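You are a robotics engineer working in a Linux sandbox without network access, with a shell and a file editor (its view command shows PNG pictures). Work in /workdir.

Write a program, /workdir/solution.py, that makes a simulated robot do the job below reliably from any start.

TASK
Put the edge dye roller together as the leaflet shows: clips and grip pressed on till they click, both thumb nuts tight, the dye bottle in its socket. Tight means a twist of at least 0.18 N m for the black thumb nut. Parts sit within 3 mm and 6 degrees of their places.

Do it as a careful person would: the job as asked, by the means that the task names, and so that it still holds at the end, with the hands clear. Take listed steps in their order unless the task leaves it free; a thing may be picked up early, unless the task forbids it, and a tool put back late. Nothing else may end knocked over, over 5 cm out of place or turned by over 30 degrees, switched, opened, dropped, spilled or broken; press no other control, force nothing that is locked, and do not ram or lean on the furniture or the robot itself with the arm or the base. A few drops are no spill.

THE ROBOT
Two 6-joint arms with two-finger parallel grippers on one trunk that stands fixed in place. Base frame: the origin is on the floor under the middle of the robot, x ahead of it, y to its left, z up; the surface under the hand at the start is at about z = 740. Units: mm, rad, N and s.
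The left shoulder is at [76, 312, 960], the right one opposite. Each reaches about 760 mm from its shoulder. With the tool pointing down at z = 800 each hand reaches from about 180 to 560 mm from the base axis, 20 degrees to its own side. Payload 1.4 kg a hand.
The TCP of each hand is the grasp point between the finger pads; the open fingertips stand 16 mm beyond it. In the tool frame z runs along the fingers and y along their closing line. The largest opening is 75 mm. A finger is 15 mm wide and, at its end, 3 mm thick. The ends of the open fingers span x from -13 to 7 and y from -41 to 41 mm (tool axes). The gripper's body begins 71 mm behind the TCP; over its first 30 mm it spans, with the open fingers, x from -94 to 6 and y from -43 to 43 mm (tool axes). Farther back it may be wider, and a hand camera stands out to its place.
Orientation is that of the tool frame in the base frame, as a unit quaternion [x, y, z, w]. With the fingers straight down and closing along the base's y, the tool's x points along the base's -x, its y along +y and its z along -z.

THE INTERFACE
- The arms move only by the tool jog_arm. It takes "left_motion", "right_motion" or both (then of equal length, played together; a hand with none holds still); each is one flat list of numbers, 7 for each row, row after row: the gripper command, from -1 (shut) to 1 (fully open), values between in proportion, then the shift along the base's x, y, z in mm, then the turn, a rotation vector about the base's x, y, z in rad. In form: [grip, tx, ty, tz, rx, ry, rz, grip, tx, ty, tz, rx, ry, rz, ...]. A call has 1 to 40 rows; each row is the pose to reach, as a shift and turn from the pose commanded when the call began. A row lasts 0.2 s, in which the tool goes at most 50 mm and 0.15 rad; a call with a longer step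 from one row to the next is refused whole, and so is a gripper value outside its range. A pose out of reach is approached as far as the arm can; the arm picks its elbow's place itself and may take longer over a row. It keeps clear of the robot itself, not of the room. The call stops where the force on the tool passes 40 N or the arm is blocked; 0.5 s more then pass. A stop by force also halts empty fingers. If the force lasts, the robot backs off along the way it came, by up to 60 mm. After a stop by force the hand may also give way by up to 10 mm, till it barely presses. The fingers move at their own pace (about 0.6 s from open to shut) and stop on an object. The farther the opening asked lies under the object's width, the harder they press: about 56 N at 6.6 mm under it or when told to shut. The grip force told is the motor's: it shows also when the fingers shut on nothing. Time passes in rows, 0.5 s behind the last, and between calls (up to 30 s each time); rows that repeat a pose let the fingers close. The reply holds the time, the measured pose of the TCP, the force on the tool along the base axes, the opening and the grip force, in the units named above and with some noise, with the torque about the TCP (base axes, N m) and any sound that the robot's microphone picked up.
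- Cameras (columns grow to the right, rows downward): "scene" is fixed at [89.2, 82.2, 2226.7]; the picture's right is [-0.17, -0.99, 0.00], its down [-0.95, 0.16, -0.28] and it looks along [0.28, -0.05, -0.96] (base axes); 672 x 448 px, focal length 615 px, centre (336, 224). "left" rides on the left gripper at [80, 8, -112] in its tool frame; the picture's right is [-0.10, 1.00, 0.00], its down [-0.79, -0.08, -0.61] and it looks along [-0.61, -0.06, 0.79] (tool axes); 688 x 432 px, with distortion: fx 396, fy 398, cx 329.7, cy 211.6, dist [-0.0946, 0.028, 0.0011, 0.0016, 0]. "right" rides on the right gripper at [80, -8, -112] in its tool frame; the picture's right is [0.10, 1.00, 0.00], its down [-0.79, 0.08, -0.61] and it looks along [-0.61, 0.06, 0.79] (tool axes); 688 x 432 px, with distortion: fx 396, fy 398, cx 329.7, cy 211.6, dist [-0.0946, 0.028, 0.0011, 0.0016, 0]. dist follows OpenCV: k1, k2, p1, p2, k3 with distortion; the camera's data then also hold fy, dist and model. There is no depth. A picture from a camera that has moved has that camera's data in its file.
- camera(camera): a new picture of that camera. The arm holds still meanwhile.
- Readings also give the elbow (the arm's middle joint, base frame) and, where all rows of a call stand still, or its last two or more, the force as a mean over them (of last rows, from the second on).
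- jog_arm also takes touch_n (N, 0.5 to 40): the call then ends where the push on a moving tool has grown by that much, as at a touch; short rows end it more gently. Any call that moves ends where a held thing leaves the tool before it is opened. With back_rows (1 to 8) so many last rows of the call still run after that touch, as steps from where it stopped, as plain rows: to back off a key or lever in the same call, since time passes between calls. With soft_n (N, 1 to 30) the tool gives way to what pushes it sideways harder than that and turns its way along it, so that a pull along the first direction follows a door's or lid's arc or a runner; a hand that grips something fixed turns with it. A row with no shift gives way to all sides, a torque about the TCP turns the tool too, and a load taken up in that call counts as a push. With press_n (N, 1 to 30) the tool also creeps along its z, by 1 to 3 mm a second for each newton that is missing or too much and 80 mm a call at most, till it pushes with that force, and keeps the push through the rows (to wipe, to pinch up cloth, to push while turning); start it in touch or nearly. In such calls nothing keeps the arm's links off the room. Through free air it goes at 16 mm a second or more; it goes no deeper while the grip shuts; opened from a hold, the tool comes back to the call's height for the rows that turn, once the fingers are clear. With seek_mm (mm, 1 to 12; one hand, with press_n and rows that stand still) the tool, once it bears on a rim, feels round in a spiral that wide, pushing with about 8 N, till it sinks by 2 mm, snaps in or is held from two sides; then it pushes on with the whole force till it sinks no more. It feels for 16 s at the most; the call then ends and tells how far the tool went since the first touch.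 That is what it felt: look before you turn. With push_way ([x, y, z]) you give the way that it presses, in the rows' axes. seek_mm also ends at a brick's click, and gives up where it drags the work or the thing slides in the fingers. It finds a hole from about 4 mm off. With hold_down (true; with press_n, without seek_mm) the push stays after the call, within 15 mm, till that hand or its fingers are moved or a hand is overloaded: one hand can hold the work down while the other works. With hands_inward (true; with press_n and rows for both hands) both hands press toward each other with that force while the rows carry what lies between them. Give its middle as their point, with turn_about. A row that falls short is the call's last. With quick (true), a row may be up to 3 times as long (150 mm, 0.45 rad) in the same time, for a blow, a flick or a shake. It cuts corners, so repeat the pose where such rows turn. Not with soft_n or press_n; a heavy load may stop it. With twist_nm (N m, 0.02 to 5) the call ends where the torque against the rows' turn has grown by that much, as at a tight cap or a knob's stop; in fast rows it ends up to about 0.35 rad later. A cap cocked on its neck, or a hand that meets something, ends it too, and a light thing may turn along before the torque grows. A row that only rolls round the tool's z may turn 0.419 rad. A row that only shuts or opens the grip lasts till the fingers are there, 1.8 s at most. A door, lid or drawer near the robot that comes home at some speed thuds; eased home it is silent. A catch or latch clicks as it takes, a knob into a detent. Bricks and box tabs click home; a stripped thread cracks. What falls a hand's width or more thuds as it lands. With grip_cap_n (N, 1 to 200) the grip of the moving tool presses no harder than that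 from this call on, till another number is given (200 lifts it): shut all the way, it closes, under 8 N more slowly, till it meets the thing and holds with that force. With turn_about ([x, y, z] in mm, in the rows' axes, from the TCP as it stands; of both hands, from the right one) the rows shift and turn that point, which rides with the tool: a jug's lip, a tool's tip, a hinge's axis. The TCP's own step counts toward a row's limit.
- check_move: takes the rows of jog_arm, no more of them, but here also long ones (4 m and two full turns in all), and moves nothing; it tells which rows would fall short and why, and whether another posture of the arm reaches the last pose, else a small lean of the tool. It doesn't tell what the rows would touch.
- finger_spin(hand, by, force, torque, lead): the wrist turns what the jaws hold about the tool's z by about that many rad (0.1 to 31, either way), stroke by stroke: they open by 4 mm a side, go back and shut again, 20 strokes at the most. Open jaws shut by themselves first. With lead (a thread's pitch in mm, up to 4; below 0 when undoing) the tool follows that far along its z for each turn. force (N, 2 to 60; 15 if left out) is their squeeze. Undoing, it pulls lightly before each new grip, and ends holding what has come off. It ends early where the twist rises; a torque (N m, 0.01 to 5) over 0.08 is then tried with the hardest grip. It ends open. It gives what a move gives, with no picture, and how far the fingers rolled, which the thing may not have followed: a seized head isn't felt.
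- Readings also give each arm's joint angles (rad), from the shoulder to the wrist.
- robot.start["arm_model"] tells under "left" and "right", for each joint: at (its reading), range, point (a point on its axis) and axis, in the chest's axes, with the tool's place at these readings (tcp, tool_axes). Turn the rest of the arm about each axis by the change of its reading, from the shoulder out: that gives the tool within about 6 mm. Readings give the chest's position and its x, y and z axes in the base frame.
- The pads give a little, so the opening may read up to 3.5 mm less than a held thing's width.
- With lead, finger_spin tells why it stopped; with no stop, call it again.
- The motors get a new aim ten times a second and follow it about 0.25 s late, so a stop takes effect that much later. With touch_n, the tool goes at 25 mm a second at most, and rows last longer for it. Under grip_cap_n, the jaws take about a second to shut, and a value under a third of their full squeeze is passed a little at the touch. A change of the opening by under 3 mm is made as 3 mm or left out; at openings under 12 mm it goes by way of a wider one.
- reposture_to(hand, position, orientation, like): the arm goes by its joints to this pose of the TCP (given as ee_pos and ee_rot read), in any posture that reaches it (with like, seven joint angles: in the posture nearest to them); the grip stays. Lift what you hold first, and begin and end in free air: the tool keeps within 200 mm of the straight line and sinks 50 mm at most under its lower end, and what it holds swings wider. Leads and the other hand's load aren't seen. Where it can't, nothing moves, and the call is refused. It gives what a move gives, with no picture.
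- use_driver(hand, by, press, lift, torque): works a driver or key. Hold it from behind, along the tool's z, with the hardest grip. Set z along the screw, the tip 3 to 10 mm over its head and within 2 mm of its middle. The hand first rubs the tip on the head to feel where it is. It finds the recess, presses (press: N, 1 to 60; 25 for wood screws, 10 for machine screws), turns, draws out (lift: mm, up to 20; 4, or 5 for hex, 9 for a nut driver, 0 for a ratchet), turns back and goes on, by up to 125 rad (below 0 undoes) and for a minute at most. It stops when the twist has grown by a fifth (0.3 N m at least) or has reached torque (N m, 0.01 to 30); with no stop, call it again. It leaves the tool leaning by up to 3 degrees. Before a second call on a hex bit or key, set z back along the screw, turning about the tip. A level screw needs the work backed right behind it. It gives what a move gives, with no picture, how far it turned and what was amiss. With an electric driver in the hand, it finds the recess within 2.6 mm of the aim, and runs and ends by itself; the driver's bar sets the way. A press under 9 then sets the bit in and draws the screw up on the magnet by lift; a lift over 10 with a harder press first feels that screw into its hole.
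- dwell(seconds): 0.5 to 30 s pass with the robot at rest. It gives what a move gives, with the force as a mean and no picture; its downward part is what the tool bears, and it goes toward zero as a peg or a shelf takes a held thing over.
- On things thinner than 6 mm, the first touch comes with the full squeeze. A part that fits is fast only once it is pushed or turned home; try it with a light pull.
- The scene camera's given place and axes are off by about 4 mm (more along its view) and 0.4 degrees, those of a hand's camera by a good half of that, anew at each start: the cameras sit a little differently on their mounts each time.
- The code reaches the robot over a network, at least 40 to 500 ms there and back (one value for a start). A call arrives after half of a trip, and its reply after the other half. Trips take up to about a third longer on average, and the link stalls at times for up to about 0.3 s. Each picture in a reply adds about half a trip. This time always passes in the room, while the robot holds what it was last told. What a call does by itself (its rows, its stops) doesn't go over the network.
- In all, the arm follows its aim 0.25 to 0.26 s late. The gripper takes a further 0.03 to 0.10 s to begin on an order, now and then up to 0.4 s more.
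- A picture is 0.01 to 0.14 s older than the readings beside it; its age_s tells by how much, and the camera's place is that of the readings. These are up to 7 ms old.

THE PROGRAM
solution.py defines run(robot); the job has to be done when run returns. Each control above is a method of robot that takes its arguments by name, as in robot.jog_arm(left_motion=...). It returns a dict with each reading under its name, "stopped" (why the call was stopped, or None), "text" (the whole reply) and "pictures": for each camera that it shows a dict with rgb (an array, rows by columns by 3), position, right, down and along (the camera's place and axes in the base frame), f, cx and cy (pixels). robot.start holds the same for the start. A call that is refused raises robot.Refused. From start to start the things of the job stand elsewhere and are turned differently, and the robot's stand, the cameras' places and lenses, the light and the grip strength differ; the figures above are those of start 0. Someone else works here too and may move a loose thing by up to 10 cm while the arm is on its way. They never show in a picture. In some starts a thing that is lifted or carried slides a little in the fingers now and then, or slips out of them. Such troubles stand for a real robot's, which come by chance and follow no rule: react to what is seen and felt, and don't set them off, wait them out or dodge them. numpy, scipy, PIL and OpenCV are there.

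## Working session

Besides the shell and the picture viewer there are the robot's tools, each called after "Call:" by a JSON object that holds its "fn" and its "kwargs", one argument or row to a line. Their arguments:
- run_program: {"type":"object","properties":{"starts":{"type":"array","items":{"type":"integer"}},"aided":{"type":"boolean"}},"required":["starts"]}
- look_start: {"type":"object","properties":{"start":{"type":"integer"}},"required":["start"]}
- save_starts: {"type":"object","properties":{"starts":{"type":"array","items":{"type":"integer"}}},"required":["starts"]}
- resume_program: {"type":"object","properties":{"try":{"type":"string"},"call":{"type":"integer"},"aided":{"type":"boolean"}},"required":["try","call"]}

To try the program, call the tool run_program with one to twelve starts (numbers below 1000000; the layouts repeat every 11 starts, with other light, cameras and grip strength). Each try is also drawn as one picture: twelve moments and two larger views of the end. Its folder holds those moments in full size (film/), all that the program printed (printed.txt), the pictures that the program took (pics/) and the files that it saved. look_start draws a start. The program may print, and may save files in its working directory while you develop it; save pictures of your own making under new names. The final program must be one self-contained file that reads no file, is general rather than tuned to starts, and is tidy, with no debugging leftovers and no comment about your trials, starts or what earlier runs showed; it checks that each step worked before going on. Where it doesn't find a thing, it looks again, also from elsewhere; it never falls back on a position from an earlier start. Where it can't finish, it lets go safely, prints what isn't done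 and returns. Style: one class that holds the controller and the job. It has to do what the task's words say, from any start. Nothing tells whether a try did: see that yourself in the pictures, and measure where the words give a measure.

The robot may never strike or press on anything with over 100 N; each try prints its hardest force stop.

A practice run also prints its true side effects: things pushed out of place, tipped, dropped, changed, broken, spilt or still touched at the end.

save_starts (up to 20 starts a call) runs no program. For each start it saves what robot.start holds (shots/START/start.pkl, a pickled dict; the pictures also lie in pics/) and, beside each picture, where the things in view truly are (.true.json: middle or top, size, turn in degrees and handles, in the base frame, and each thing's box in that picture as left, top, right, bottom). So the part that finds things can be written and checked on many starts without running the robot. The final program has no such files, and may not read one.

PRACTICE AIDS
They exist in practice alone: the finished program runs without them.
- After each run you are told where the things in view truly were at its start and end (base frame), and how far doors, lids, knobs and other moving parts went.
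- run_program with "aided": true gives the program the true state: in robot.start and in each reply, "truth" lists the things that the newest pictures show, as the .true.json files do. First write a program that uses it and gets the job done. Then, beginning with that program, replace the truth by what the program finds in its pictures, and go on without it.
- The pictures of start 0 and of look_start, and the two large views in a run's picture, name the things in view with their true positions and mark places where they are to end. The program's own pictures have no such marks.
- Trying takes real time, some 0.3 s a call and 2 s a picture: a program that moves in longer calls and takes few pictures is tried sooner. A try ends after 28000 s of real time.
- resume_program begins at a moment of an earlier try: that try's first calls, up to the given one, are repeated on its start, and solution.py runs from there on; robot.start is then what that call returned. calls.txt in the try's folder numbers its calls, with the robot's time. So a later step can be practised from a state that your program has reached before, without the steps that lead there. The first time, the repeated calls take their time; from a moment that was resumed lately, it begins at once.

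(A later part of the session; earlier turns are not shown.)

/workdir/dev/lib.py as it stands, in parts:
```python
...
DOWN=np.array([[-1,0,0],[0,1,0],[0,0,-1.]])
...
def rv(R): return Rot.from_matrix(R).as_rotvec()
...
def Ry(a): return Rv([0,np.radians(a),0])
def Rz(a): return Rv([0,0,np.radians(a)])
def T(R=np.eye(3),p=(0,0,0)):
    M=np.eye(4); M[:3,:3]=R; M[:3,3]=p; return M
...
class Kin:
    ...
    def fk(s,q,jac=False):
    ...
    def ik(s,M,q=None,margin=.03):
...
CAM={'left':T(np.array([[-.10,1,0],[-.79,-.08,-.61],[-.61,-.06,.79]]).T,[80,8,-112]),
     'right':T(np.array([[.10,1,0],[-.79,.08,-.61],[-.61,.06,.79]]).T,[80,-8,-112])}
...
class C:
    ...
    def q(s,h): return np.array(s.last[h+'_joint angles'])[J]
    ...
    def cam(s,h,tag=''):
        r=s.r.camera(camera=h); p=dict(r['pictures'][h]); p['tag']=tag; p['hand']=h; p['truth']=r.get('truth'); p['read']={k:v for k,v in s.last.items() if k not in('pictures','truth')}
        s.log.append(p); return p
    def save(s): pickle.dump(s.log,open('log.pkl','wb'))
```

Call:
{"fn": "run_program", "kwargs": {
  "starts": [0]
}}

```text
start 0: the program ran to its end; ended at 38 s after 26 calls; force stops 0; side effects: none; picture: runs/004_start0/film.png
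truly, at the start (base frame, mm): dye trough middle [550.0, 440.0, 759.0], turned 3.0 degrees; small dye bottle middle [471.0, 356.0, 797.0], turned 77.0 degrees; bearing cheek middle [480.0, 293.0, 772.0], turned -100.0 degrees; bearing cheek middle [470.0, 233.0, 772.0], turned -100.0 degrees; black wiper bar middle [562.0, 238.0, 761.0], turned -100.0 degrees; brass roller middle [497.0, -286.0, 781.0], turned -180.0 degrees; steel work plate middle [547.0, -423.0, 763.0], turned -90.0 degrees; blue guide fence middle [548.0, -497.0, 771.0], turned -90.0 degrees; red bearing clip middle [428.0, 35.0, 747.0], turned 153.0 degrees; red bearing clip middle [653.0, 175.0, 747.0], turned -17.0 degrees; black turning grip middle [586.0, -241.0, 765.0], turned -90.0 degrees; black thumb nut middle [352.0, -235.0, 752.0], turned -77.0 degrees; black thumb nut middle [682.0, -122.0, 752.0], turned -34.0 degrees; roller parts board middle [505.0, 263.0, 750.0], turned -100.0 degrees; roller rest middle [547.0, -372.0, 762.0], turned -90.0 degrees
truly, at the end (base frame, mm): dye trough middle [550.0, 440.0, 759.0], turned 3.0 degrees; small dye bottle middle [471.0, 356.0, 797.0], turned 77.0 degrees; bearing cheek middle [480.0, 293.0, 772.0], turned -100.0 degrees; bearing cheek middle [470.0, 233.0, 772.0], turned -100.0 degrees; black wiper bar middle [562.0, 238.0, 761.0], turned -100.0 degrees; brass roller middle [497.0, -286.0, 781.0], turned -180.0 degrees; steel work plate middle [547.0, -423.0, 763.0], turned -90.0 degrees; blue guide fence middle [548.0, -497.0, 771.0], turned -90.0 degrees; red bearing clip middle [428.0, 35.0, 747.0], turned 153.0 degrees; red bearing clip middle [653.0, 175.0, 747.0], turned -17.0 degrees; black thumb nut middle [352.0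, -235.0, 752.0], turned -77.0 degrees; black thumb nut middle [682.0, -122.0, 752.0], turned -34.0 degrees; leaflet middle [855.0, 58.0, 873.0], turned -97.0 degrees; roller rest middle [547.0, -372.0, 762.0], turned -90.0 degrees; roller parts board middle [505.0, 263.0, 750.0], turned -100.0 degrees
MOVE right [ 300. -450.  990.] err [ 2.3 -2.5  1.3] [-0.57 -0.23  0.23] F [-1.6, 0.5, -0.3] w 75.0 q [-0.48  0.19  1.57  1.37  1.58 -0.49] None
[-0.8   0.1   0.59]
130 70
MOVE left [788.63 210.49 899.3 ] err [-1.23  1.71  6.6 ] [-0.17 -0.2  -0.23] F [2.7, -0.1, 0.4] w 75.0 q [0.13 1.24 0.64 0.04 1.62 0.02] None
90 70
MOVE left [780.52 213.55 843.95] err [-0.32  0.15  5.25] [-0.07 -0.21 -0.18] F [-0.1, -0.6, 0.2] w 75.0 q [ 0.13  1.26  0.82 -0.17  1.62  0.02] None
140 40
MOVE left [681.48 223.14 831.69] err [-2.28  1.36 -3.79] [ 0.27  0.33 -0.16] F [1.8, 0.5, -0.4] w 75.0 q [0.13 1.1  0.87 0.48 1.61 0.04] None
140 70
MOVE left [767.76 121.27 896.97] err [-4.26  0.23  0.13] [-0.2   0.85 -0.11] F [-3.0, 1.3, 0.0] w 75.0 q [0.27 1.21 0.72 0.01 1.69 0.05] None
90 70
MOVE left [769.   120.67 843.95] err [-1.4  -1.07  6.95] [-0.28 -0.23  0.11] F [1.9, -0.2, 0.5] w 75.0 q [ 0.27  1.3   0.74 -0.12  1.7   0.05] None
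140 40
MOVE left [670.42 134.33 831.69] err [ 0.98  1.57 -5.49] [0.24 0.13 0.07] F [-0.7, -0.1, -1.1] w 75.0 q [0.28 1.17 0.74 0.55 1.66 0.1 ] None
160 70
MOVE left [738.2   35.03 892.31] err [0.1  0.97 2.99] [-0.39  0.1   0.17] F [0.8, 0.5, 0.8] w 75.0 q [0.41 1.23 0.69 0.   1.76 0.08] None
100 70
MOVE left [748.45  29.59 841.62] err [ 4.25 -0.39 11.58] [-0.53 -0.87  0.43] F [3.4, -1.1, 0.3] w 75.0 q [0.41 1.44 0.45 0.02 1.76 0.07] None
150 40
MOVE left [650.79  47.2  834.51] err [ 1.61  1.4  -0.91] [ 0.13 -0.02 -0.02] F [-7.3, 3.5, 0.5] w 75.0 q [0.42 1.28 0.49 0.68 1.7  0.15] None
MOVE left [280. 450. 990.] err [ 1.  -3.5 -0.4] [-0.34  0.11 -0.11] F [-0.6, 0.3, -1.8] w 75.0 q [-0.51  0.12  1.66  1.37  1.57 -0.51] None
110 70
MOVE right [ 772.28 -111.48  903.96] err [ 2.12 -1.62 16.54] [ 0.79 -2.07 -0.12] F [-7.7, -3.1, -0.2] w 75.0 q [0.28 1.27 0.55 0.07 1.7  0.05] None
90 60
MOVE right [ 742.57 -104.37  859.4 ] err [-1.37  0.07 -3.5 ] [-0.15  0.33 -0.2 ] F [5.4, 0.8, -1.1] w 75.0 q [0.3  1.29 0.6  0.22 1.7  0.07] None
140 40
MOVE right [ 646.66 -107.05  831.69] err [3.04 0.65 3.41] [ 0.03 -0.5  -0.29] F [2.7, 1.1, 0.6] w 75.0 q [0.34 1.06 0.92 0.46 1.68 0.13] None
```

```bash
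cd /workdir; ls runs/004_start0/pics/*.png; python3 - <<'E'
import pickle,cv2,numpy as np
L=pickle.load(open('runs/004_start0/log.pkl','rb'))
ims=[cv2.resize(p['rgb'][::-1,::-1,::-1][150:],None,fx=1.4,fy=1.4,interpolation=cv2.INTER_CUBIC) for p in L]
cv2.imwrite('tmp/a.png',np.vstack([np.hstack(ims[i:i+2]) for i in range(0,6,2)]))
cv2.imwrite('tmp/b.png',np.vstack([np.hstack(ims[i:i+2]) for i in range(6,12,2)]))
E
```

```text
runs/004_start0/pics/000_left.png
runs/004_start0/pics/000_right.png
runs/004_start0/pics/000_scene.png
runs/004_start0/pics/004_left.png
runs/004_start0/pics/006_left.png
runs/004_start0/pics/008_left.png
runs/004_start0/pics/011_left.png
runs/004_start0/pics/013_left.png
runs/004_start0/pics/015_left.png
runs/004_start0/pics/018_left.png
runs/004_start0/pics/020_left.png
runs/004_start0/pics/022_left.png
runs/004_start0/pics/026_right.png
runs/004_start0/pics/029_right.png
runs/004_start0/pics/031_right.png
```

View /workdir/tmp/a.png

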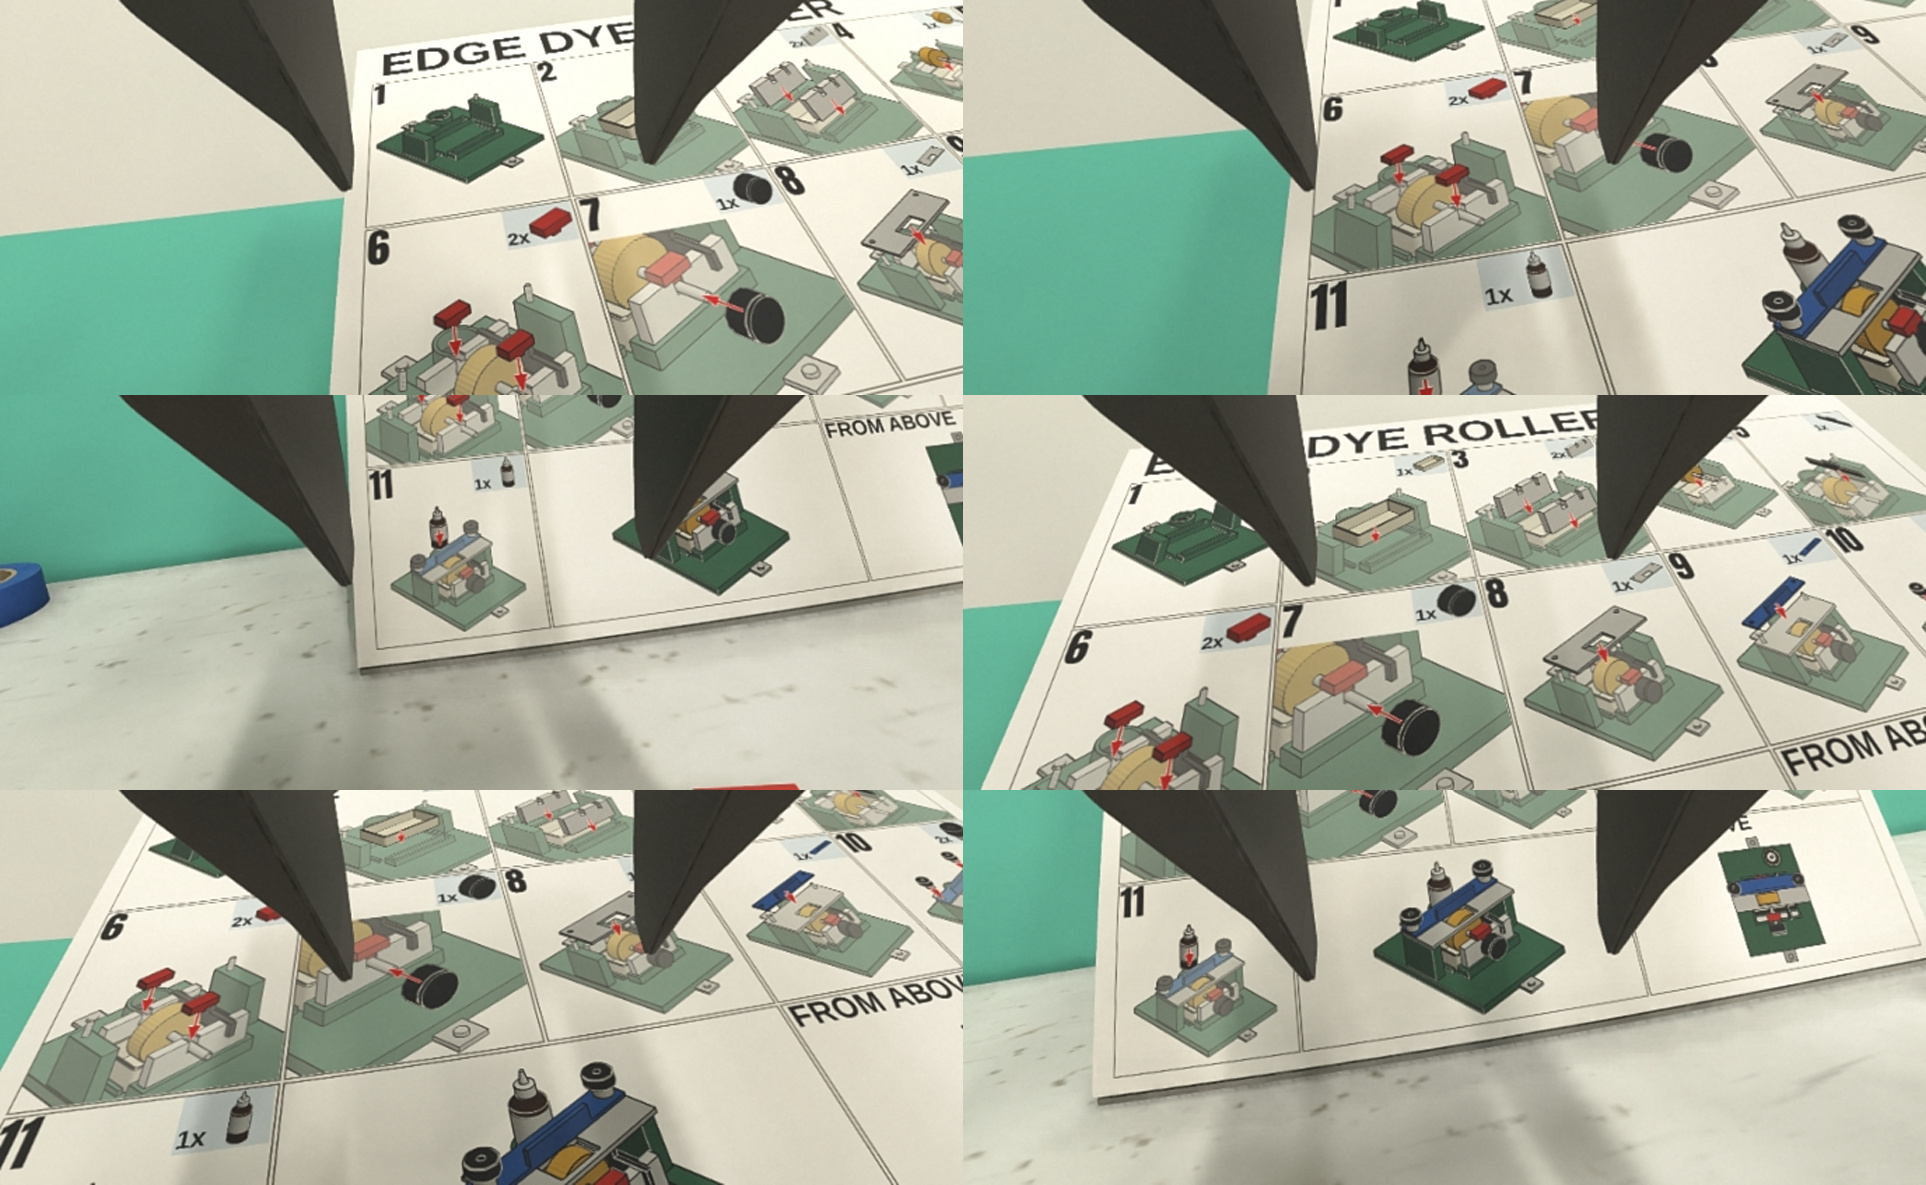

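View /workdir/tmp/b.png

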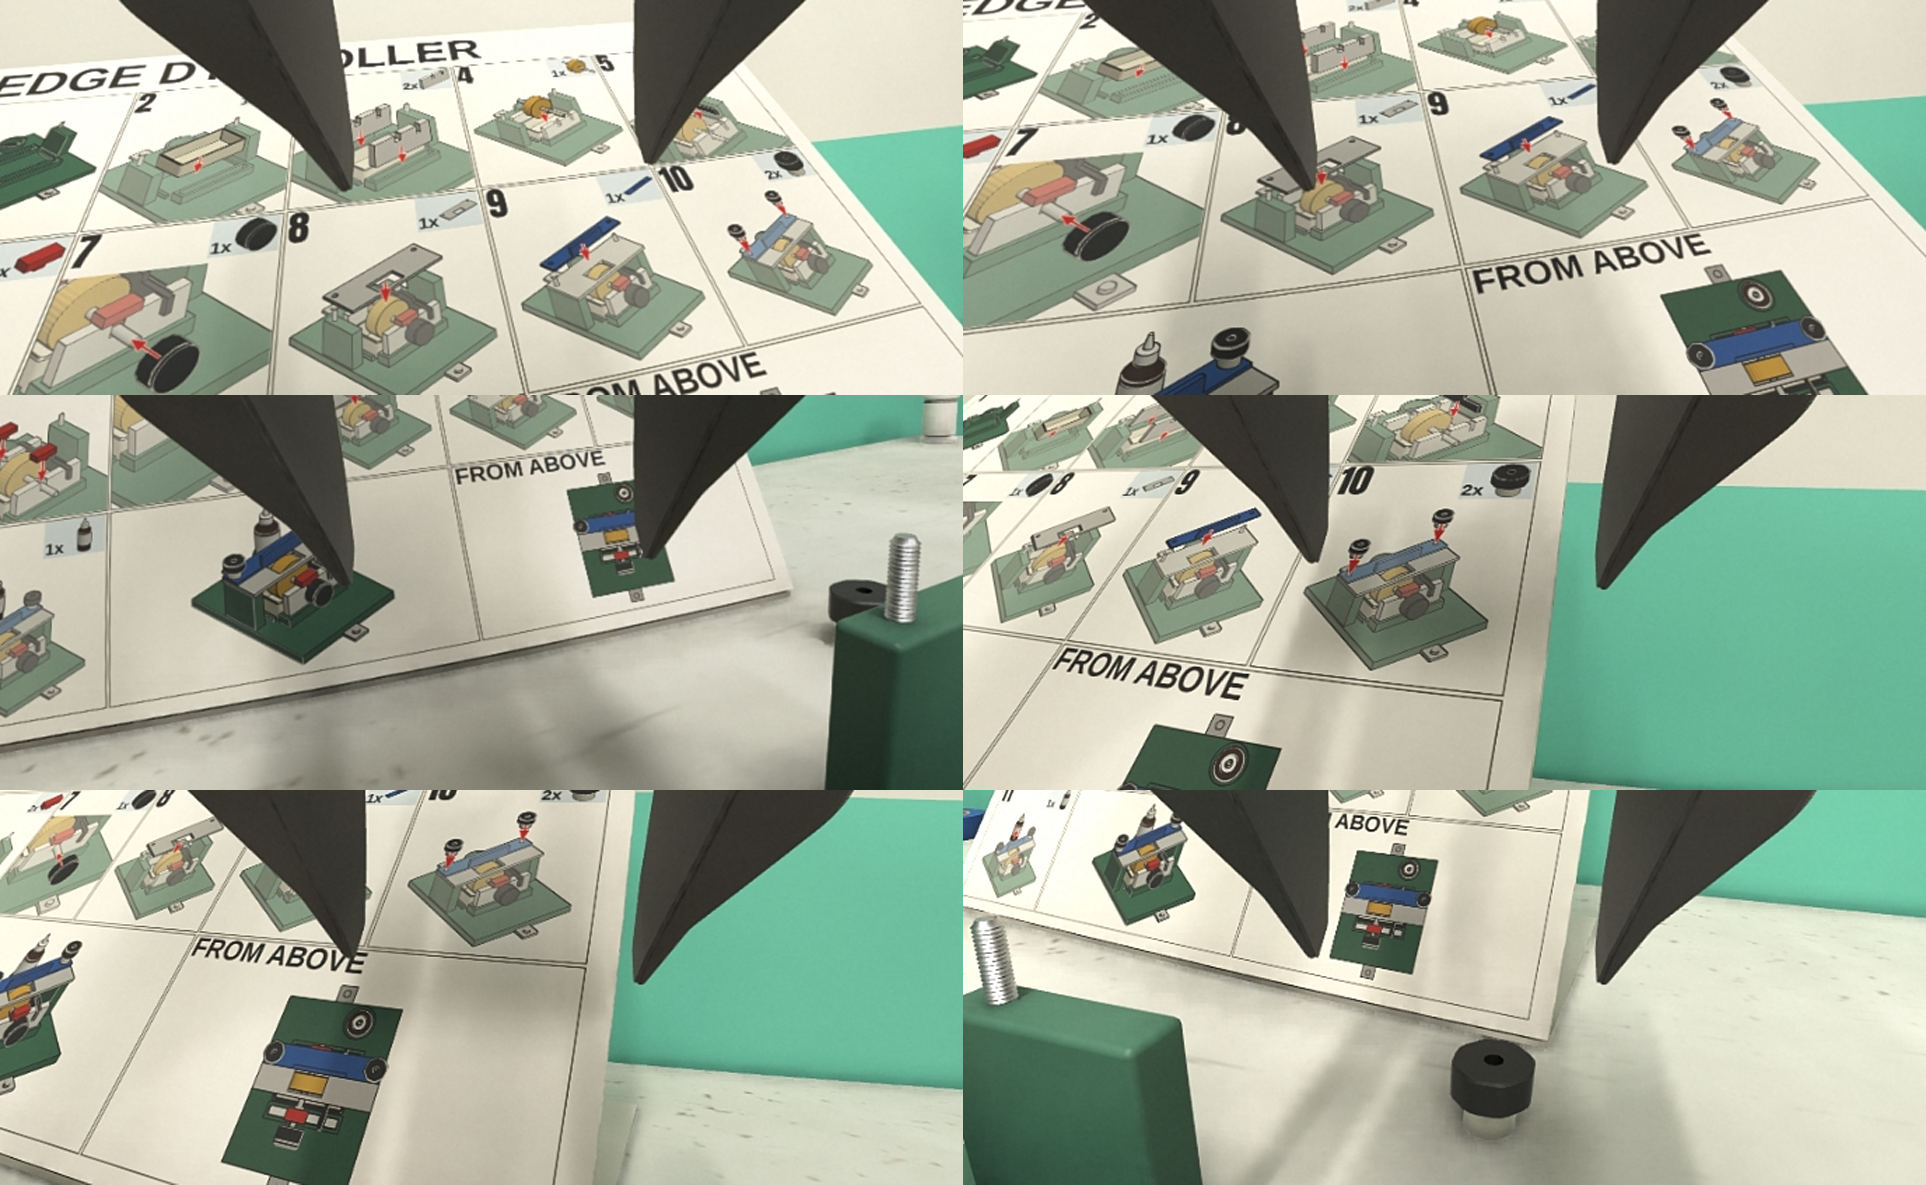

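```bash
cd /workdir; cat > tmp/basepos.py <<'E'
import pickle,numpy as np,cv2
for s in range(20):
    p=pickle.load(open(f'shots/{s}/start.pkl','rb'))['pictures']['scene']
    X,Y=np.meshgrid(np.arange(200,800,2.),np.arange(-500,600,2.),indexing='ij')
    P=np.stack([X,Y,X*0+752],-1)-p['position']
    z=P@p['along'];u=P@p['right']/z*p['f']+p['cx'];v=P@p['down']/z*p['f']+p['cy']
    im=cv2.remap(p['rgb'],u.astype('f4'),v.astype('f4'),1).astype(float)
    m=((im[...,1]>im[...,0]*1.15)&(im[...,1]>30)).astype('u1')
    m=cv2.morphologyEx(m,cv2.MORPH_CLOSE,np.ones((7,7)));m=cv2.morphologyEx(m,cv2.MORPH_OPEN,np.ones((3,3)))
    n,l,st,_=cv2.connectedComponentsWithStats(m)
    if n<2: print(s,None);continue
    i=1+st[1:,4].argmax(); pts=np.stack([X[l==i],Y[l==i]],1).astype('f4')
    print(s,s%11,np.round(np.hstack(cv2.minAreaRect(pts))))
E
python3 tmp/basepos.py
cat >> dev/lib.py <<'E'
SH={'left':np.array([60,300.]),'right':np.array([60,-300.])}
def views(c,h,tgt,rolls,pits,zmin=850,dmin=160,off=(-.50,.86)):
    out=[]
    for pit in pits:
      for roll in rolls:
        az=np.degrees(np.arctan2(*(np.array(tgt[:2])-SH[h])[::-1]))
        R=Rz(az)@Ry(-pit)@Rz(roll)@DOWN
        for d in range(dmin,330,10):
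            p=np.array(tgt)-R@(np.array([off[0],0,off[1]])*d+CAM[h][:3,3])
            if p[2]<zmin or (p+R@CAM[h][:3,3])[2]<zmin+30 or (p+R@[-94,0,-71])[2]<zmin: continue
            M=T(R,p); q,e=c.kin[h].ik(M,np.array([0,.8,1,.8,1.57,0]),margin=.06)
            if e<1 and q[2]>.3: out.append(M)
            break
      rolls=rolls[::-1]
    return out
def jmove(c,h,M,g=None,quiet=False):
    """move by joint interpolation"""
    k=c.kin[h]; q0,_=k.ik(c.cmd[h],c.q(h),margin=0); q1,e=k.ik(M,q0,margin=0)
    if g is not None: c.g[h]=g
    n=int(max(abs(q1-q0).max()/.07,np.linalg.norm(M[:3,3]-c.cmd[h][:3,3])/30))+1
    z0,z1=c.cmd[h][2,3],M[2,3]
    P=[k.fk(q0+(q1-q0)*i/n) for i in range(1,n)]+[M,M]
    for i,F in enumerate(P[:-2]): F[2,3]=max(F[2,3],min(z0,z1))
    for a in range(0,len(P),30):
        M0=c.cmd[h]; rows=[]
        for F in P[a:a+30]: rows+=[c.g[h],*(F[:3,3]-M0[:3,3]),*rv(F[:3,:3]@M0[:3,:3].T)]
        c.last=c.r.jog_arm(**{h+'_motion':[float(x) for x in rows]}); c.cmd[h]=F.copy()
        if c.last['stopped']: print('STOP',c.last['text']); raise SystemExit
    if not quiet: print('JM',h,M[:3,3],'dq(mrad)',(c.q(h)-q1)*1000,'dir',np.sign(q1-q0))
    c.last['qcmd']=q1
E
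cat > solution.py <<'E'
import sys; sys.path.insert(0,'/workdir/dev')
from lib import *
def run(robot):
    c=C(robot)
    def sv(h,tag,tgt,rolls,pits,**k):
        for M in views(c,h,tgt,rolls,pits,**k):
            jmove(c,h,M); c.cam(h,tag)
    sv('right','roller',[380,-271,781],[-90,-45,0,45,90],[0,35],zmin=835)
    sv('right','grip',[474,-237,765],[-90,-45,0,45,90],[15],zmin=835)
    sv('right','plate',[410,-450,765],[-90,-45,0,45,90],[0,30],zmin=820,dmin=200)
    sv('right','nut',[379,-62,752],[-60,0,60],[20,50],zmin=830)
    sv('right','base',[530,-10,770],[-90,-45,0,45,90],[20,45],zmin=850,dmin=210)
    jmove(c,'right',T(DOWN,[300,-450,990]))
    sv('left','cheek',[465,236,772],[-90,-45,0,45,90],[5,30],zmin=850)
    sv('left','wiper',[554,220,761],[-70,0,70],[25],zmin=860)
    sv('left','clip',[406,68,747],[-80,-40,0,40,80],[25],zmin=840)
    sv('left','base',[530,-10,770],[-90,-45,0,45,90],[30],zmin=850,dmin=210)
    c.save()
E
```

```text
0 0 [550. -42. 195. 176.  89.]
1 1 [ 491. -224.  152.  170.   90.]
2 2 [550.   4. 200. 176.  90.]
3 3 [536. -44. 196. 176.  90.]
4 4 [ 407. -490.   27.  131.   85.]
5 5 [542. -47. 172. 198.   0.]
6 6 [537.  59. 170. 198.  -0.]
7 7 [590.  54. 196. 176.  90.]
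8 8 [538. -42. 196. 176.  90.]
9 9 [536.  49. 198. 172.  90.]
10 10 [485. 151.  98. 174.  90.]
11 0 [539. -53. 170. 198.   0.]
12 1 [ 491. -196.  170.  196.    0.]
13 2 [540.   2. 196. 180.  90.]
14 3 [530. -42. 200. 176.  90.]
15 4 [529. -56. 196. 170.  90.]
16 5 [540. -56. 196. 172.  90.]
17 6 [547.  45. 198. 170.  90.]
18 7 [598.  50. 180. 200.   0.]
19 8 [543. -37. 198. 178.  90.]
```

Call:
{"fn": "run_program", "kwargs": {
  "starts": [4],
  "aided": true
}}

```text
start 4: the program crashed; ended at 52 s after 31 calls; force stops 0; side effects: none; picture: runs/005_start4/film.png
truly, at the start (base frame, mm): dye trough middle [701.0, 373.0, 754.0], turned -147.0 degrees; small dye bottle middle [656.0, 231.0, 789.0], turned 147.0 degrees; bearing cheek middle [467.0, 266.0, 772.0], turned -94.0 degrees; bearing cheek middle [463.0, 206.0, 772.0], turned -94.0 degrees; black wiper bar middle [554.0, 220.0, 761.0], turned -94.0 degrees; brass roller middle [380.0, -271.0, 781.0], turned 173.0 degrees; steel work plate middle [413.0, -413.0, 763.0], turned -97.0 degrees; blue guide fence middle [404.0, -487.0, 771.0], turned -97.0 degrees; red bearing clip middle [576.0, 418.0, 747.0], turned -70.0 degrees; red bearing clip middle [406.0, 68.0, 747.0], turned 77.0 degrees; black turning grip middle [474.0, -237.0, 765.0], turned -97.0 degrees; black thumb nut middle [379.0, -62.0, 752.0], turned 152.0 degrees; black thumb nut middle [404.0, -159.0, 752.0], turned -92.0 degrees; roller rest middle [419.0, -362.0, 762.0], turned -97.0 degrees; roller parts board middle [495.0, 239.0, 750.0], turned -94.0 degrees
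truly, at the end (base frame, mm): dye trough middle [701.0, 373.0, 754.0], turned -147.0 degrees; small dye bottle middle [656.0, 231.0, 789.0], turned 147.0 degrees; bearing cheek middle [467.0, 266.0, 772.0], turned -94.0 degrees; bearing cheek middle [463.0, 206.0, 772.0], turned -94.0 degrees; black wiper bar middle [554.0, 220.0, 761.0], turned -94.0 degrees; brass roller middle [380.0, -271.0, 781.0], turned 173.0 degrees; steel work plate middle [413.0, -413.0, 763.0], turned -97.0 degrees; blue guide fence middle [404.0, -487.0, 771.0], turned -97.0 degrees; red bearing clip middle [576.0, 418.0, 747.0], turned -70.0 degrees; red bearing clip middle [406.0, 68.0, 747.0], turned 77.0 degrees; black turning grip middle [474.0, -237.0, 765.0], turned -97.0 degrees; black thumb nut middle [379.0, -62.0, 752.0], turned 152.0 degrees; black thumb nut middle [404.0, -159.0, 752.0], turned -92.0 degrees; roller rest middle [419.0, -362.0, 762.0], turned -97.0 degrees; roller parts board middle [495.0, 239.0, 750.0], turned -94.0 degrees
7  1.81] dir [ 1.  1. -1.  1. -1. -1.]
JM right [ 359.36 -264.84  841.  ] dq(mrad) [-3.25 -5.38  2.59 -1.97  2.23 10.06] dir [ 1.  1. -1.  1. -1. -1.]
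JM right [ 361.05 -281.24  841.  ] dq(mrad) [-4.07  7.75 -7.68  6.19  0.22  3.62] dir [ 1. -1.  1. -1.  1. -1.]
JM right [ 373.84 -291.64  841.  ] dq(mrad) [-4.55  4.73 -8.14  8.71 -1.8   5.53] dir [ 1. -1.  1. -1.  1. -1.]
JM right [ 332.08 -305.47  839.65] dq(mrad) [ -3.6    3.9  -14.77  20.56  -3.22  -0.2 ] dir [ 1. -1.  1. -1.  1. -1.]
JM right [ 300.43 -300.93  838.86] dq(mrad) [ -4.28   4.28   3.87 -10.53  -0.53  -9.57] dir [-1. -1. -1.  1. -1.  1.]
JM right [ 292.72 -270.88  835.38] dq(mrad) [ 0.35 -2.41  7.54 -4.5   0.2  -7.15] dir [-1.  1. -1.  1. -1.  1.]
JM right [ 320.78 -249.39  835.32] dq(mrad) [ 2.12 -4.61  4.08  6.56  2.12 -1.01] dir [-1.  1. -1. -1. -1.  1.]
JM right [ 345.08 -249.06  841.78] dq(mrad) [ 1.49 -4.96 -0.52  4.37  0.88 -9.75] dir [-1.  1.  1. -1. -1.  1.]
JM right [ 457.37 -209.18  841.64] dq(mrad) [ -0.08  -9.87  17.28 -16.48  -0.73   0.75] dir [ 1.  1. -1.  1.  1.  1.]
JM right [ 435.35 -215.7   835.54] dq(mrad) [-5.19 -8.42  6.56 -0.09 -1.73  5.98] dir [ 1.  1. -1.  1.  1. -1.]
JM right [ 417.42 -237.52  838.82] dq(mrad) [-1.8   3.02 -0.56 -0.49 -2.43  6.9 ] dir [ 1. -1.  1.  1.  1. -1.]
JM right [ 425.88 -263.63  840.01] dq(mrad) [-2.72  2.39 -2.83  0.33 -1.53  2.76] dir [ 1. -1.  1. -1.  1. -1.]
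JM right [ 451.12 -270.83  837.5 ] dq(mrad) [-2.94  1.53 -1.6  -0.04 -1.15  1.14] dir [ 1.  1.  1. -1.  1. -1.]
Traceback (most recent call last):
  File "solution.py", line 10, in run
    sv('right','plate',[410,-450,765],[-90,-45,0,45,90],[0,30],zmin=820,dmin=200)
    ~~^^^^^^^^^^^^^^^^^^^^^^^^^^^^^^^^^^^^^^^^^^^^^^^^^^^^^^^^^^^^^^^^^^^^^^^^^^^
  File "solution.py", line 7, in sv
    jmove(c,h,M); c.cam(h,tag)
    ~~~~~^^^^^^^
  File "/workdir/dev/lib.py", line 94, in jmove
    c.last=c.r.jog_arm(**{h+'_motion':[float(x) for x in rows]}); c.cmd[h]=F.copy()
           ~~~~~~~~~~~^^^^^^^^^^^^^^^^^^^^^^^^^^^^^^^^^^^^^^^^^^
Refused: row 9 steps farther than a row can; nothing moved
```

```bash
cd /workdir; python3 - <<'E'
s=open('dev/lib.py').read()
s=s.replace("""    P=[k.fk(q0+(q1-q0)*i/n) for i in range(1,n)]+[M,M]
""","""    while True:
        P=[k.fk(q0+(q1-q0)*i/n) for i in range(1,n)]+[M,M]
        if all(np.linalg.norm(rv(a[:3,:3]@b[:3,:3].T))<.13 and np.linalg.norm(a[:3,3]-b[:3,3])<42 for a,b in zip([c.cmd[h]]+P,P)): break
        n+=2
""")
open('dev/lib.py','w').write(s)
s=open('solution.py').read()
s=s.replace("jmove(c,h,M); c.cam(h,tag)","jmove(c,h,M); c.cam(h,tag); c.save()")
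open('solution.py','w').write(s)
E
```

```text
(no output)
```

Call:
{"fn": "run_program", "kwargs": {
  "starts": [4],
  "aided": true
}}

```text
start 4: the simulator could not run this start; take another
```

```bash
cd /workdir; ls runs; ls -la runs/006*; tail -5 runs/006*/printed.txt; ps aux | grep -i python | head; python3 - <<'E'
import pickle,glob
for f in glob.glob('runs/006*/log.pkl'):
    L=pickle.load(open(f,'rb')); print(len(L),[p['tag'] for p in L])
E
```

```text
002_start1
003_start0
004_start0
005_start4
006_start4
total 13152
drwxr-xr-x 4 agent agent     4096 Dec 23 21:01 .
drwxr-xr-x 7 agent agent     4096 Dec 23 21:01 ..
drwxr-xr-x 2 agent agent     4096 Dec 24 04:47 .link
-rw-r--r-- 1 agent agent 13442527 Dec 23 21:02 log.pkl
drwxr-xr-x 2 agent agent     4096 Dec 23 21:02 pics
-rw-r--r-- 1 agent agent     1692 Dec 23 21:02 printed.txt
-rw-r--r-- 1 agent agent      935 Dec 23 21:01 solution.py
JM right [ 457.37 -209.18  841.64] dq(mrad) [ -2.08 -10.87  19.28 -14.48  -1.73   0.75] dir [ 1.  1. -1.  1.  1.  1.]
JM right [ 435.35 -215.7   835.54] dq(mrad) [-3.19 -2.42  1.56  2.91 -0.73  5.98] dir [ 1.  1. -1.  1.  1. -1.]
JM right [ 417.42 -237.52  838.82] dq(mrad) [-1.8   4.02 -2.56 -0.49  1.57  8.9 ] dir [ 1. -1.  1.  1.  1. -1.]
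JM right [ 425.88 -263.63  840.01] dq(mrad) [-2.72  4.39 -2.83  2.33 -1.53  8.76] dir [ 1. -1.  1. -1.  1. -1.]
JM right [ 451.12 -270.83  837.5 ] dq(mrad) [-2.94 -0.47  1.4  -0.04 -1.15  5.14] dir [ 1.  1.  1. -1.  1. -1.]
agent     1375  0.0  0.0   4320  2704 ?        S    04:48   0:00 grep -i python
15 ['roller', 'roller', 'roller', 'roller', 'roller', 'roller', 'roller', 'roller', 'roller', 'roller', 'grip', 'grip', 'grip', 'grip', 'grip']
```

```bash
cd /workdir; cat > dev/lib.py <<'E'
import numpy as np, pickle, os, sys, time, cv2, signal, threading
from scipy.spatial.transform import Rotation as Rot
np.set_printoptions(precision=2,suppress=True,linewidth=200)
def watchdog(sec):
    def h(*a): raise SystemExit('WATCHDOG')
    signal.signal(signal.SIGALRM,h); signal.alarm(int(sec))
    t=threading.Timer(sec+30,lambda:os._exit(3)); t.daemon=True; t.start()
DOWN=np.array([[-1,0,0],[0,1,0],[0,0,-1.]])
def Rv(v): return cv2.Rodrigues(np.array(v,float))[0]
def rv(R): return Rot.from_matrix(R).as_rotvec()
def Rx(a): return Rv([np.radians(a),0,0])
def Ry(a): return Rv([0,np.radians(a),0])
def Rz(a): return Rv([0,0,np.radians(a)])
def T(R=np.eye(3),p=(0,0,0)):
    M=np.eye(4); M[:3,:3]=R; M[:3,3]=p; return M
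inv=np.linalg.inv
J=[0,1,3,4,5,6]
SH={'left':np.array([60,300.,960]),'right':np.array([60,-300.,960])}
L1,L2,L3,L4,OFF,BEND=264.,252.24,74.0,166.3,44.,0.2402
LIM=np.array([[-2.5,2.5],[-1.53,2.05],[.3,3.05],[-1.535,1.535],[-1.535,1.535],[-2.059,2.059]])
def canon(h,q7):
    q=np.array(q7,float)[J]; s=1 if h=='left' else -1
    return np.array([-s*q[0],q[1],q[2],q[3],s*(q[4]-np.pi/2),s*q[5]])
def fk(h,q):
    a=q[1];b=a+q[2]-BEND;t=q[1]+q[2]+q[3]
    r=20+L1*np.sin(a)+L2*np.sin(b)+L3*np.sin(t); z=L1*np.cos(a)+L2*np.cos(b)+L3*np.cos(t)
    R=Rv([0,0,q[0]])@Rv([0,t-np.pi,0])@Rv([q[4],0,0])@Rv([0,0,q[5]])@DOWN
    return T(R,SH[h]+[r*np.cos(q[0]),r*np.sin(q[0]),z]+R@[OFF,0,L4])
def ik(h,M):
    R=M[:3,:3]; W=M[:3,3]-R@[OFF,0,L4]-SH[h]
    az=np.arctan2(W[1],W[0]); A=Rv([0,0,-az])@R@DOWN
    p=np.arctan2(A[0,2],A[2,2]); s=-np.arcsin(np.clip(A[1,2],-1,1)); ro=np.arctan2(A[1,0],A[1,1])
    t=p+np.pi; r=np.hypot(W[0],W[1])-20-L3*np.sin(t); z=W[2]-L3*np.cos(t)
    c=(r*r+z*z-L1*L1-L2*L2)/(2*L1*L2); e=np.arccos(np.clip(c,-1,1))
    a=np.arctan2(r,z)-np.arctan2(L2*np.sin(e),L1+L2*np.cos(e))
    q=np.array([az,a,e+BEND,t-a-e-BEND,s,ro])
    m=min((q-LIM[:,0]).min(),(LIM[:,1]-q).min())
    return q,(m if c<1 else min(m,-(c-1)*3))
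CAM={'left':T(np.array([[-.10,1,0],[-.79,-.08,-.61],[-.61,-.06,.79]]).T,[80,8,-112]),
     'right':T(np.array([[.10,1,0],[-.79,.08,-.61],[-.61,.06,.79]]).T,[80,-8,-112])}
def pose(r,h): return T(Rot.from_quat(r[h+'_ee_rot']).as_matrix(),r[h+'_ee_pos'])
class C:
    def __init__(s,robot):
        s.r=robot; s.last=robot.start; s.log=[]; s.mv=[]
        s.cmd={h:pose(s.last,h) for h in('left','right')}
        s.g={h:float(np.clip(round(s.last[h+'_gripper_width']/37.5-1,2),-1,1)) for h in s.cmd}
    def q(s,h): return canon(h,s.last[h+'_joint angles'])
    def rows(s,h,P,**k):
        for a in range(0,len(P),38):
            M0=s.cmd[h]; rows=[]
            for F in P[a:a+38]: rows+=[s.g[h],*(F[:3,3]-M0[:3,3]),*rv(F[:3,:3]@M0[:3,:3].T)]
            s.last=s.r.jog_arm(**{h+'_motion':[float(x) for x in rows]},**k); s.cmd[h]=F.copy()
            s.mv.append((h,s.cmd[h].copy(),{k:v for k,v in s.last.items() if k not in('pictures','truth')}))
            if s.last['stopped']: print('STOP',s.last['stopped']); break
        return s.last
    def move(s,h,M,g=None,v=35,hold=1,**k):
        if g is not None: s.g[h]=g
        M0=s.cmd[h]; d=M[:3,3]-M0[:3,3]; r=rv(M[:3,:3]@M0[:3,:3].T)
        n=int(max(np.linalg.norm(d)/v,np.linalg.norm(r)/.12))+1
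        return s.rows(h,[T(Rv(r*i/n)@M0[:3,:3],M0[:3,3]+d*i/n) for i in list(range(1,n+1))+[n]*hold],**k)
    def jmove(s,h,M,g=None):
        q0,_=ik(h,s.cmd[h]); q1,m=ik(h,M); assert m>0
        if g is not None: s.g[h]=g
        n=int(max(abs(q1-q0)[[0,4,5]].sum()/.12+abs((q1-q0)[1:4].sum())/.12,abs(q1-q0).max()/.1,np.linalg.norm(M[:3,3]-s.cmd[h][:3,3])/30))+1
        P=[fk(h,q0+(q1-q0)*i/n) for i in range(1,n+1)]; P.append(M)
        for F in P: F[2,3]=max(F[2,3],min(s.cmd[h][2,3],M[2,3]))
        s.rows(h,P)
        if s.last['stopped']: raise SystemExit
    def cam(s,h,tag=''):
        r=s.r.camera(camera=h); p=dict(r['pictures'][h]); p['tag']=tag; p['hand']=h; p['truth']=r.get('truth'); p['read']={k:v for k,v in s.last.items() if k not in('pictures','truth')}
        p['cmd']=s.cmd.get(h); s.log.append(p); return p
    def save(s): pickle.dump(s.log,open('log.pkl','wb')); pickle.dump(s.mv,open('mv.pkl','wb'))
def views(c,h,tgt,rolls,pits,zmin=850,dmin=160,off=(-.50,.86)):
    out=[]
    for pit in pits:
      for roll in rolls:
        az=np.degrees(np.arctan2(*(np.array(tgt[:2])-SH[h][:2])[::-1]))
        R=Rz(az)@Ry(-pit)@Rz(roll)@DOWN
        for d in range(dmin,330,10):
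            p=np.array(tgt)-R@(np.array([off[0],0,off[1]])*d+CAM[h][:3,3])
            if p[2]<zmin or (p+R@CAM[h][:3,3])[2]<zmin+30 or (p+R@[-94,0,-71])[2]<zmin: continue
            M=T(R,p)
            if ik(h,M)[1]>.06: out.append(M)
            break
      rolls=rolls[::-1]
    return out
E
cat > dev/mock.py <<'E'
import sys,runpy; sys.path.insert(0,'/workdir/dev')
from lib import *
class Mock:
    class Refused(Exception): pass
    def __init__(s,st=4):
        s.start=pickle.load(open(f'/workdir/shots/{st}/start.pkl','rb')); s.st=dict(s.start); s.n=0; s.np=0; s.rowsn=0
        s.cmd={h:pose(s.st,h) for h in('left','right')}
    def jog_arm(s,left_motion=None,right_motion=None,**k):
        s.n+=1
        for h,m in(('left',left_motion),('right',right_motion)):
            if m is None: continue
            m=np.array(m).reshape(-1,7); assert len(m)<=40 and abs(m[:,0]).max()<=1
            s.rowsn+=len(m); M0=s.cmd[h]; prev=M0
            for r in m:
                F=T(Rv(r[4:])@M0[:3,:3],M0[:3,3]+r[1:4])
                assert np.linalg.norm(F[:3,3]-prev[:3,3])<50 and np.linalg.norm(rv(F[:3,:3]@prev[:3,:3].T))<.15,'step'
                if ik(h,F)[1]<0: print('unreachable row',h,F[:3,3])
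                prev=F
            s.cmd[h]=F; q=ik(h,F)[0]; g=1 if h=='left' else -1
            s.st=dict(s.st); s.st[h+'_ee_pos']=list(F[:3,3]); s.st[h+'_ee_rot']=list(Rot.from_matrix(F[:3,:3]).as_quat())
            s.st[h+'_joint angles']=[-g*q[0],q[1],0,q[2],q[3],g*q[4]+np.pi/2,g*q[5]]; s.st[h+'_gripper_width']=(m[-1,0]+1)*37.5
        return s.st
    def camera(s,camera): s.np+=1; return {'pictures':{camera:dict(s.start['pictures'][camera],rgb=None)}}
    def __getattr__(s,n): return lambda **k:s.st
if __name__=='__main__':
    watchdog(100); os.chdir('/workdir/tmp'); m=Mock(); runpy.run_path('/workdir/solution.py')['run'](m); print('calls',m.n,'pics',m.np,'rows',m.rowsn)
E
cat > solution.py <<'E'
import sys; sys.path.insert(0,'/workdir/dev')
from lib import *
def run(robot):
    watchdog(500)
    c=C(robot)
    def sv(h,tag,tgt,rolls,pits,**k):
        V=views(c,h,tgt,rolls,pits,**k); t=time.time()
        for M in V:
            c.jmove(h,M); c.cam(h,tag)
        print(tag,len(V),time.time()-t)
    try:
        sv('right','plate',[410,-450,765],[-90,-45,0,45,90],[15],zmin=820,dmin=200)
        sv('right','nut',[379,-62,752],[-60,0,60],[40],zmin=830)
        sv('right','base',[532,-48,770],[-90,-45,0,45,90],[20,45],zmin=860,dmin=210)
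        c.jmove('right',T(DOWN,[300,-450,990]))
        sv('left','cheek',[465,236,772],[-90,-45,0,45,90],[5,30],zmin=850)
        sv('left','wiper',[554,220,761],[-70,0,70],[25],zmin=870)
        sv('left','clip',[406,68,747],[-80,-40,0,40,80],[25],zmin=840)
        sv('left','base',[532,-48,770],[-90,-45,0,45,90],[35],zmin=860,dmin=210)
        sv('left','bottle',[656,231,790],[-50,0],[45],zmin=870,dmin=190)
        sv('left','trough',[701,373,754],[-60,0,60],[45],zmin=850,dmin=190)
        sv('left','clip2',[576,418,747],[-60,0,60],[35],zmin=810,dmin=160)
    finally: c.save()
E
python3 - <<'E'
import sys; sys.path.insert(0,'/workdir/dev')
from lib import *
for p in pickle.load(open('runs/004_start0/log.pkl','rb'))[::3]+pickle.load(open('runs/006_start4/log.pkl','rb'))[::3]:
    h=p['hand'];r=p['read'];q=canon(h,r[h+'_joint angles']);M=pose(r,h);F=fk(h,q)
    print(F[:3,3]-M[:3,3],np.degrees(rv(F[:3,:3]@M[:3,:3].T)),(ik(h,M)[0]-q)*1000)
E
timeout 120 python3 dev/mock.py
```

```text
[0.16 0.1  0.99] [ 0.05 -0.16 -0.01] [-0.03  1.99 -2.25  2.89 -0.24  1.24]
[-0.19 -0.48  0.13] [ 0.02 -0.05 -0.07] [ 0.68  1.46 -3.11  2.56  0.34  0.8 ]
[0.16 0.04 0.39] [-0.05 -0.05  0.03] [-0.11  0.1   0.45  0.51 -0.28 -0.58]
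[0.07 0.02 0.21] [0.08 0.04 0.08] [ 0.57 -0.87  2.88 -2.33 -2.32  0.9 ]
[-0.28 -0.11 -0.06] [-0.05  0.11  0.05] [-0.12 -0.74  0.9  -2.02  0.83 -0.74]
[-0.4  -0.24  0.03] [-0.07  0.02  0.02] [-0.05  0.98 -1.52 -0.03  1.11 -0.27]
[0.13 0.15 0.13] [-0.05 -0.04  0.  ] [-1.69  0.    0.2   0.34  1.79  0.8 ]
[ 0.17 -0.13 -0.35] [ 0.04 -0.   -0.02] [ 1.02 -2.55 -0.32  2.88 -0.98 -0.08]
[ 0.34 -0.13  0.04] [-0.04 -0.07 -0.08] [ 0.05 -0.11  0.24  1.    1.3   1.05]
plate 5 0.018671512603759766
nut 2 0.015348434448242188
base 7 0.02639293670654297
cheek 10 0.01902484893798828
wiper 3 0.007155179977416992
clip 5 0.014615774154663086
base 4 0.017682552337646484
bottle 0 4.76837158203125e-07
trough 0 2.384185791015625e-07
clip2 3 0.013851404190063477
calls 40 pics 39 rows 575
```

```bash
cd /workdir; sed -i "s/\[656,231,790\],\[-50,0\],\[45\],zmin=870/[656,231,790],[-50,0,50],[30],zmin=865/; s/\[701,373,754\],\[-60,0,60\],\[45\],zmin=850/[701,373,754],[-60,0,60],[35],zmin=865/" solution.py; timeout 120 python3 dev/mock.py
```

```text
plate 5 0.014161825180053711
nut 2 0.014143705368041992
base 7 0.0312957763671875
cheek 10 0.03034210205078125
wiper 3 0.009999275207519531
clip 5 0.01783013343811035
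base 4 0.02223944664001465
bottle 3 0.013075590133666992
trough 1 0.0018732547760009766
clip2 3 0.012685775756835938
calls 44 pics 43 rows 620
```

Call:
{"fn": "run_program", "kwargs": {
  "starts": [4],
  "aided": true
}}

```text
start 4: the program ran to its end; ended at 158 s after 87 calls; force stops 0; side effects: none; picture: runs/007_start4/film.png
truly, at the start (base frame, mm): dye trough middle [701.0, 373.0, 754.0], turned -147.0 degrees; small dye bottle middle [656.0, 231.0, 789.0], turned 147.0 degrees; bearing cheek middle [467.0, 266.0, 772.0], turned -94.0 degrees; bearing cheek middle [463.0, 206.0, 772.0], turned -94.0 degrees; black wiper bar middle [554.0, 220.0, 761.0], turned -94.0 degrees; brass roller middle [380.0, -271.0, 781.0], turned 173.0 degrees; steel work plate middle [413.0, -413.0, 763.0], turned -97.0 degrees; blue guide fence middle [404.0, -487.0, 771.0], turned -97.0 degrees; red bearing clip middle [576.0, 418.0, 747.0], turned -70.0 degrees; red bearing clip middle [406.0, 68.0, 747.0], turned 77.0 degrees; black turning grip middle [474.0, -237.0, 765.0], turned -97.0 degrees; black thumb nut middle [379.0, -62.0, 752.0], turned 152.0 degrees; black thumb nut middle [404.0, -159.0, 752.0], turned -92.0 degrees; roller rest middle [419.0, -362.0, 762.0], turned -97.0 degrees; roller parts board middle [495.0, 239.0, 750.0], turned -94.0 degrees
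truly, at the end (base frame, mm): dye trough middle [701.0, 373.0, 754.0], turned -147.0 degrees; small dye bottle middle [656.0, 231.0, 789.0], turned 147.0 degrees; bearing cheek middle [467.0, 266.0, 772.0], turned -94.0 degrees; bearing cheek middle [463.0, 206.0, 772.0], turned -94.0 degrees; black wiper bar middle [554.0, 220.0, 761.0], turned -94.0 degrees; brass roller middle [379.0, -243.0, 781.0], turned 170.0 degrees; steel work plate middle [406.0, -390.0, 763.0], turned -99.0 degrees; blue guide fence middle [394.0, -464.0, 771.0], turned -99.0 degrees; red bearing clip middle [576.0, 418.0, 747.0], turned -70.0 degrees; black turning grip middle [475.0, -217.0, 765.0], turned -117.0 degrees; black thumb nut middle [379.0, -62.0, 752.0], turned 152.0 degrees; black thumb nut middle [404.0, -159.0, 752.0], turned -92.0 degrees; roller parts board middle [495.0, 239.0, 750.0], turned -94.0 degrees; roller rest middle [414.0, -339.0, 762.0], turned -99.0 degrees
plate 5 16.57561182975769
nut 2 9.350882291793823
base 7 27.055724620819092
cheek 10 35.04421043395996
wiper 3 10.45537543296814
clip 5 18.291664361953735
base 4 18.734270095825195
bottle 3 13.103684186935425
trough 1 3.263288974761963
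clip2 3 13.686858654022217
```

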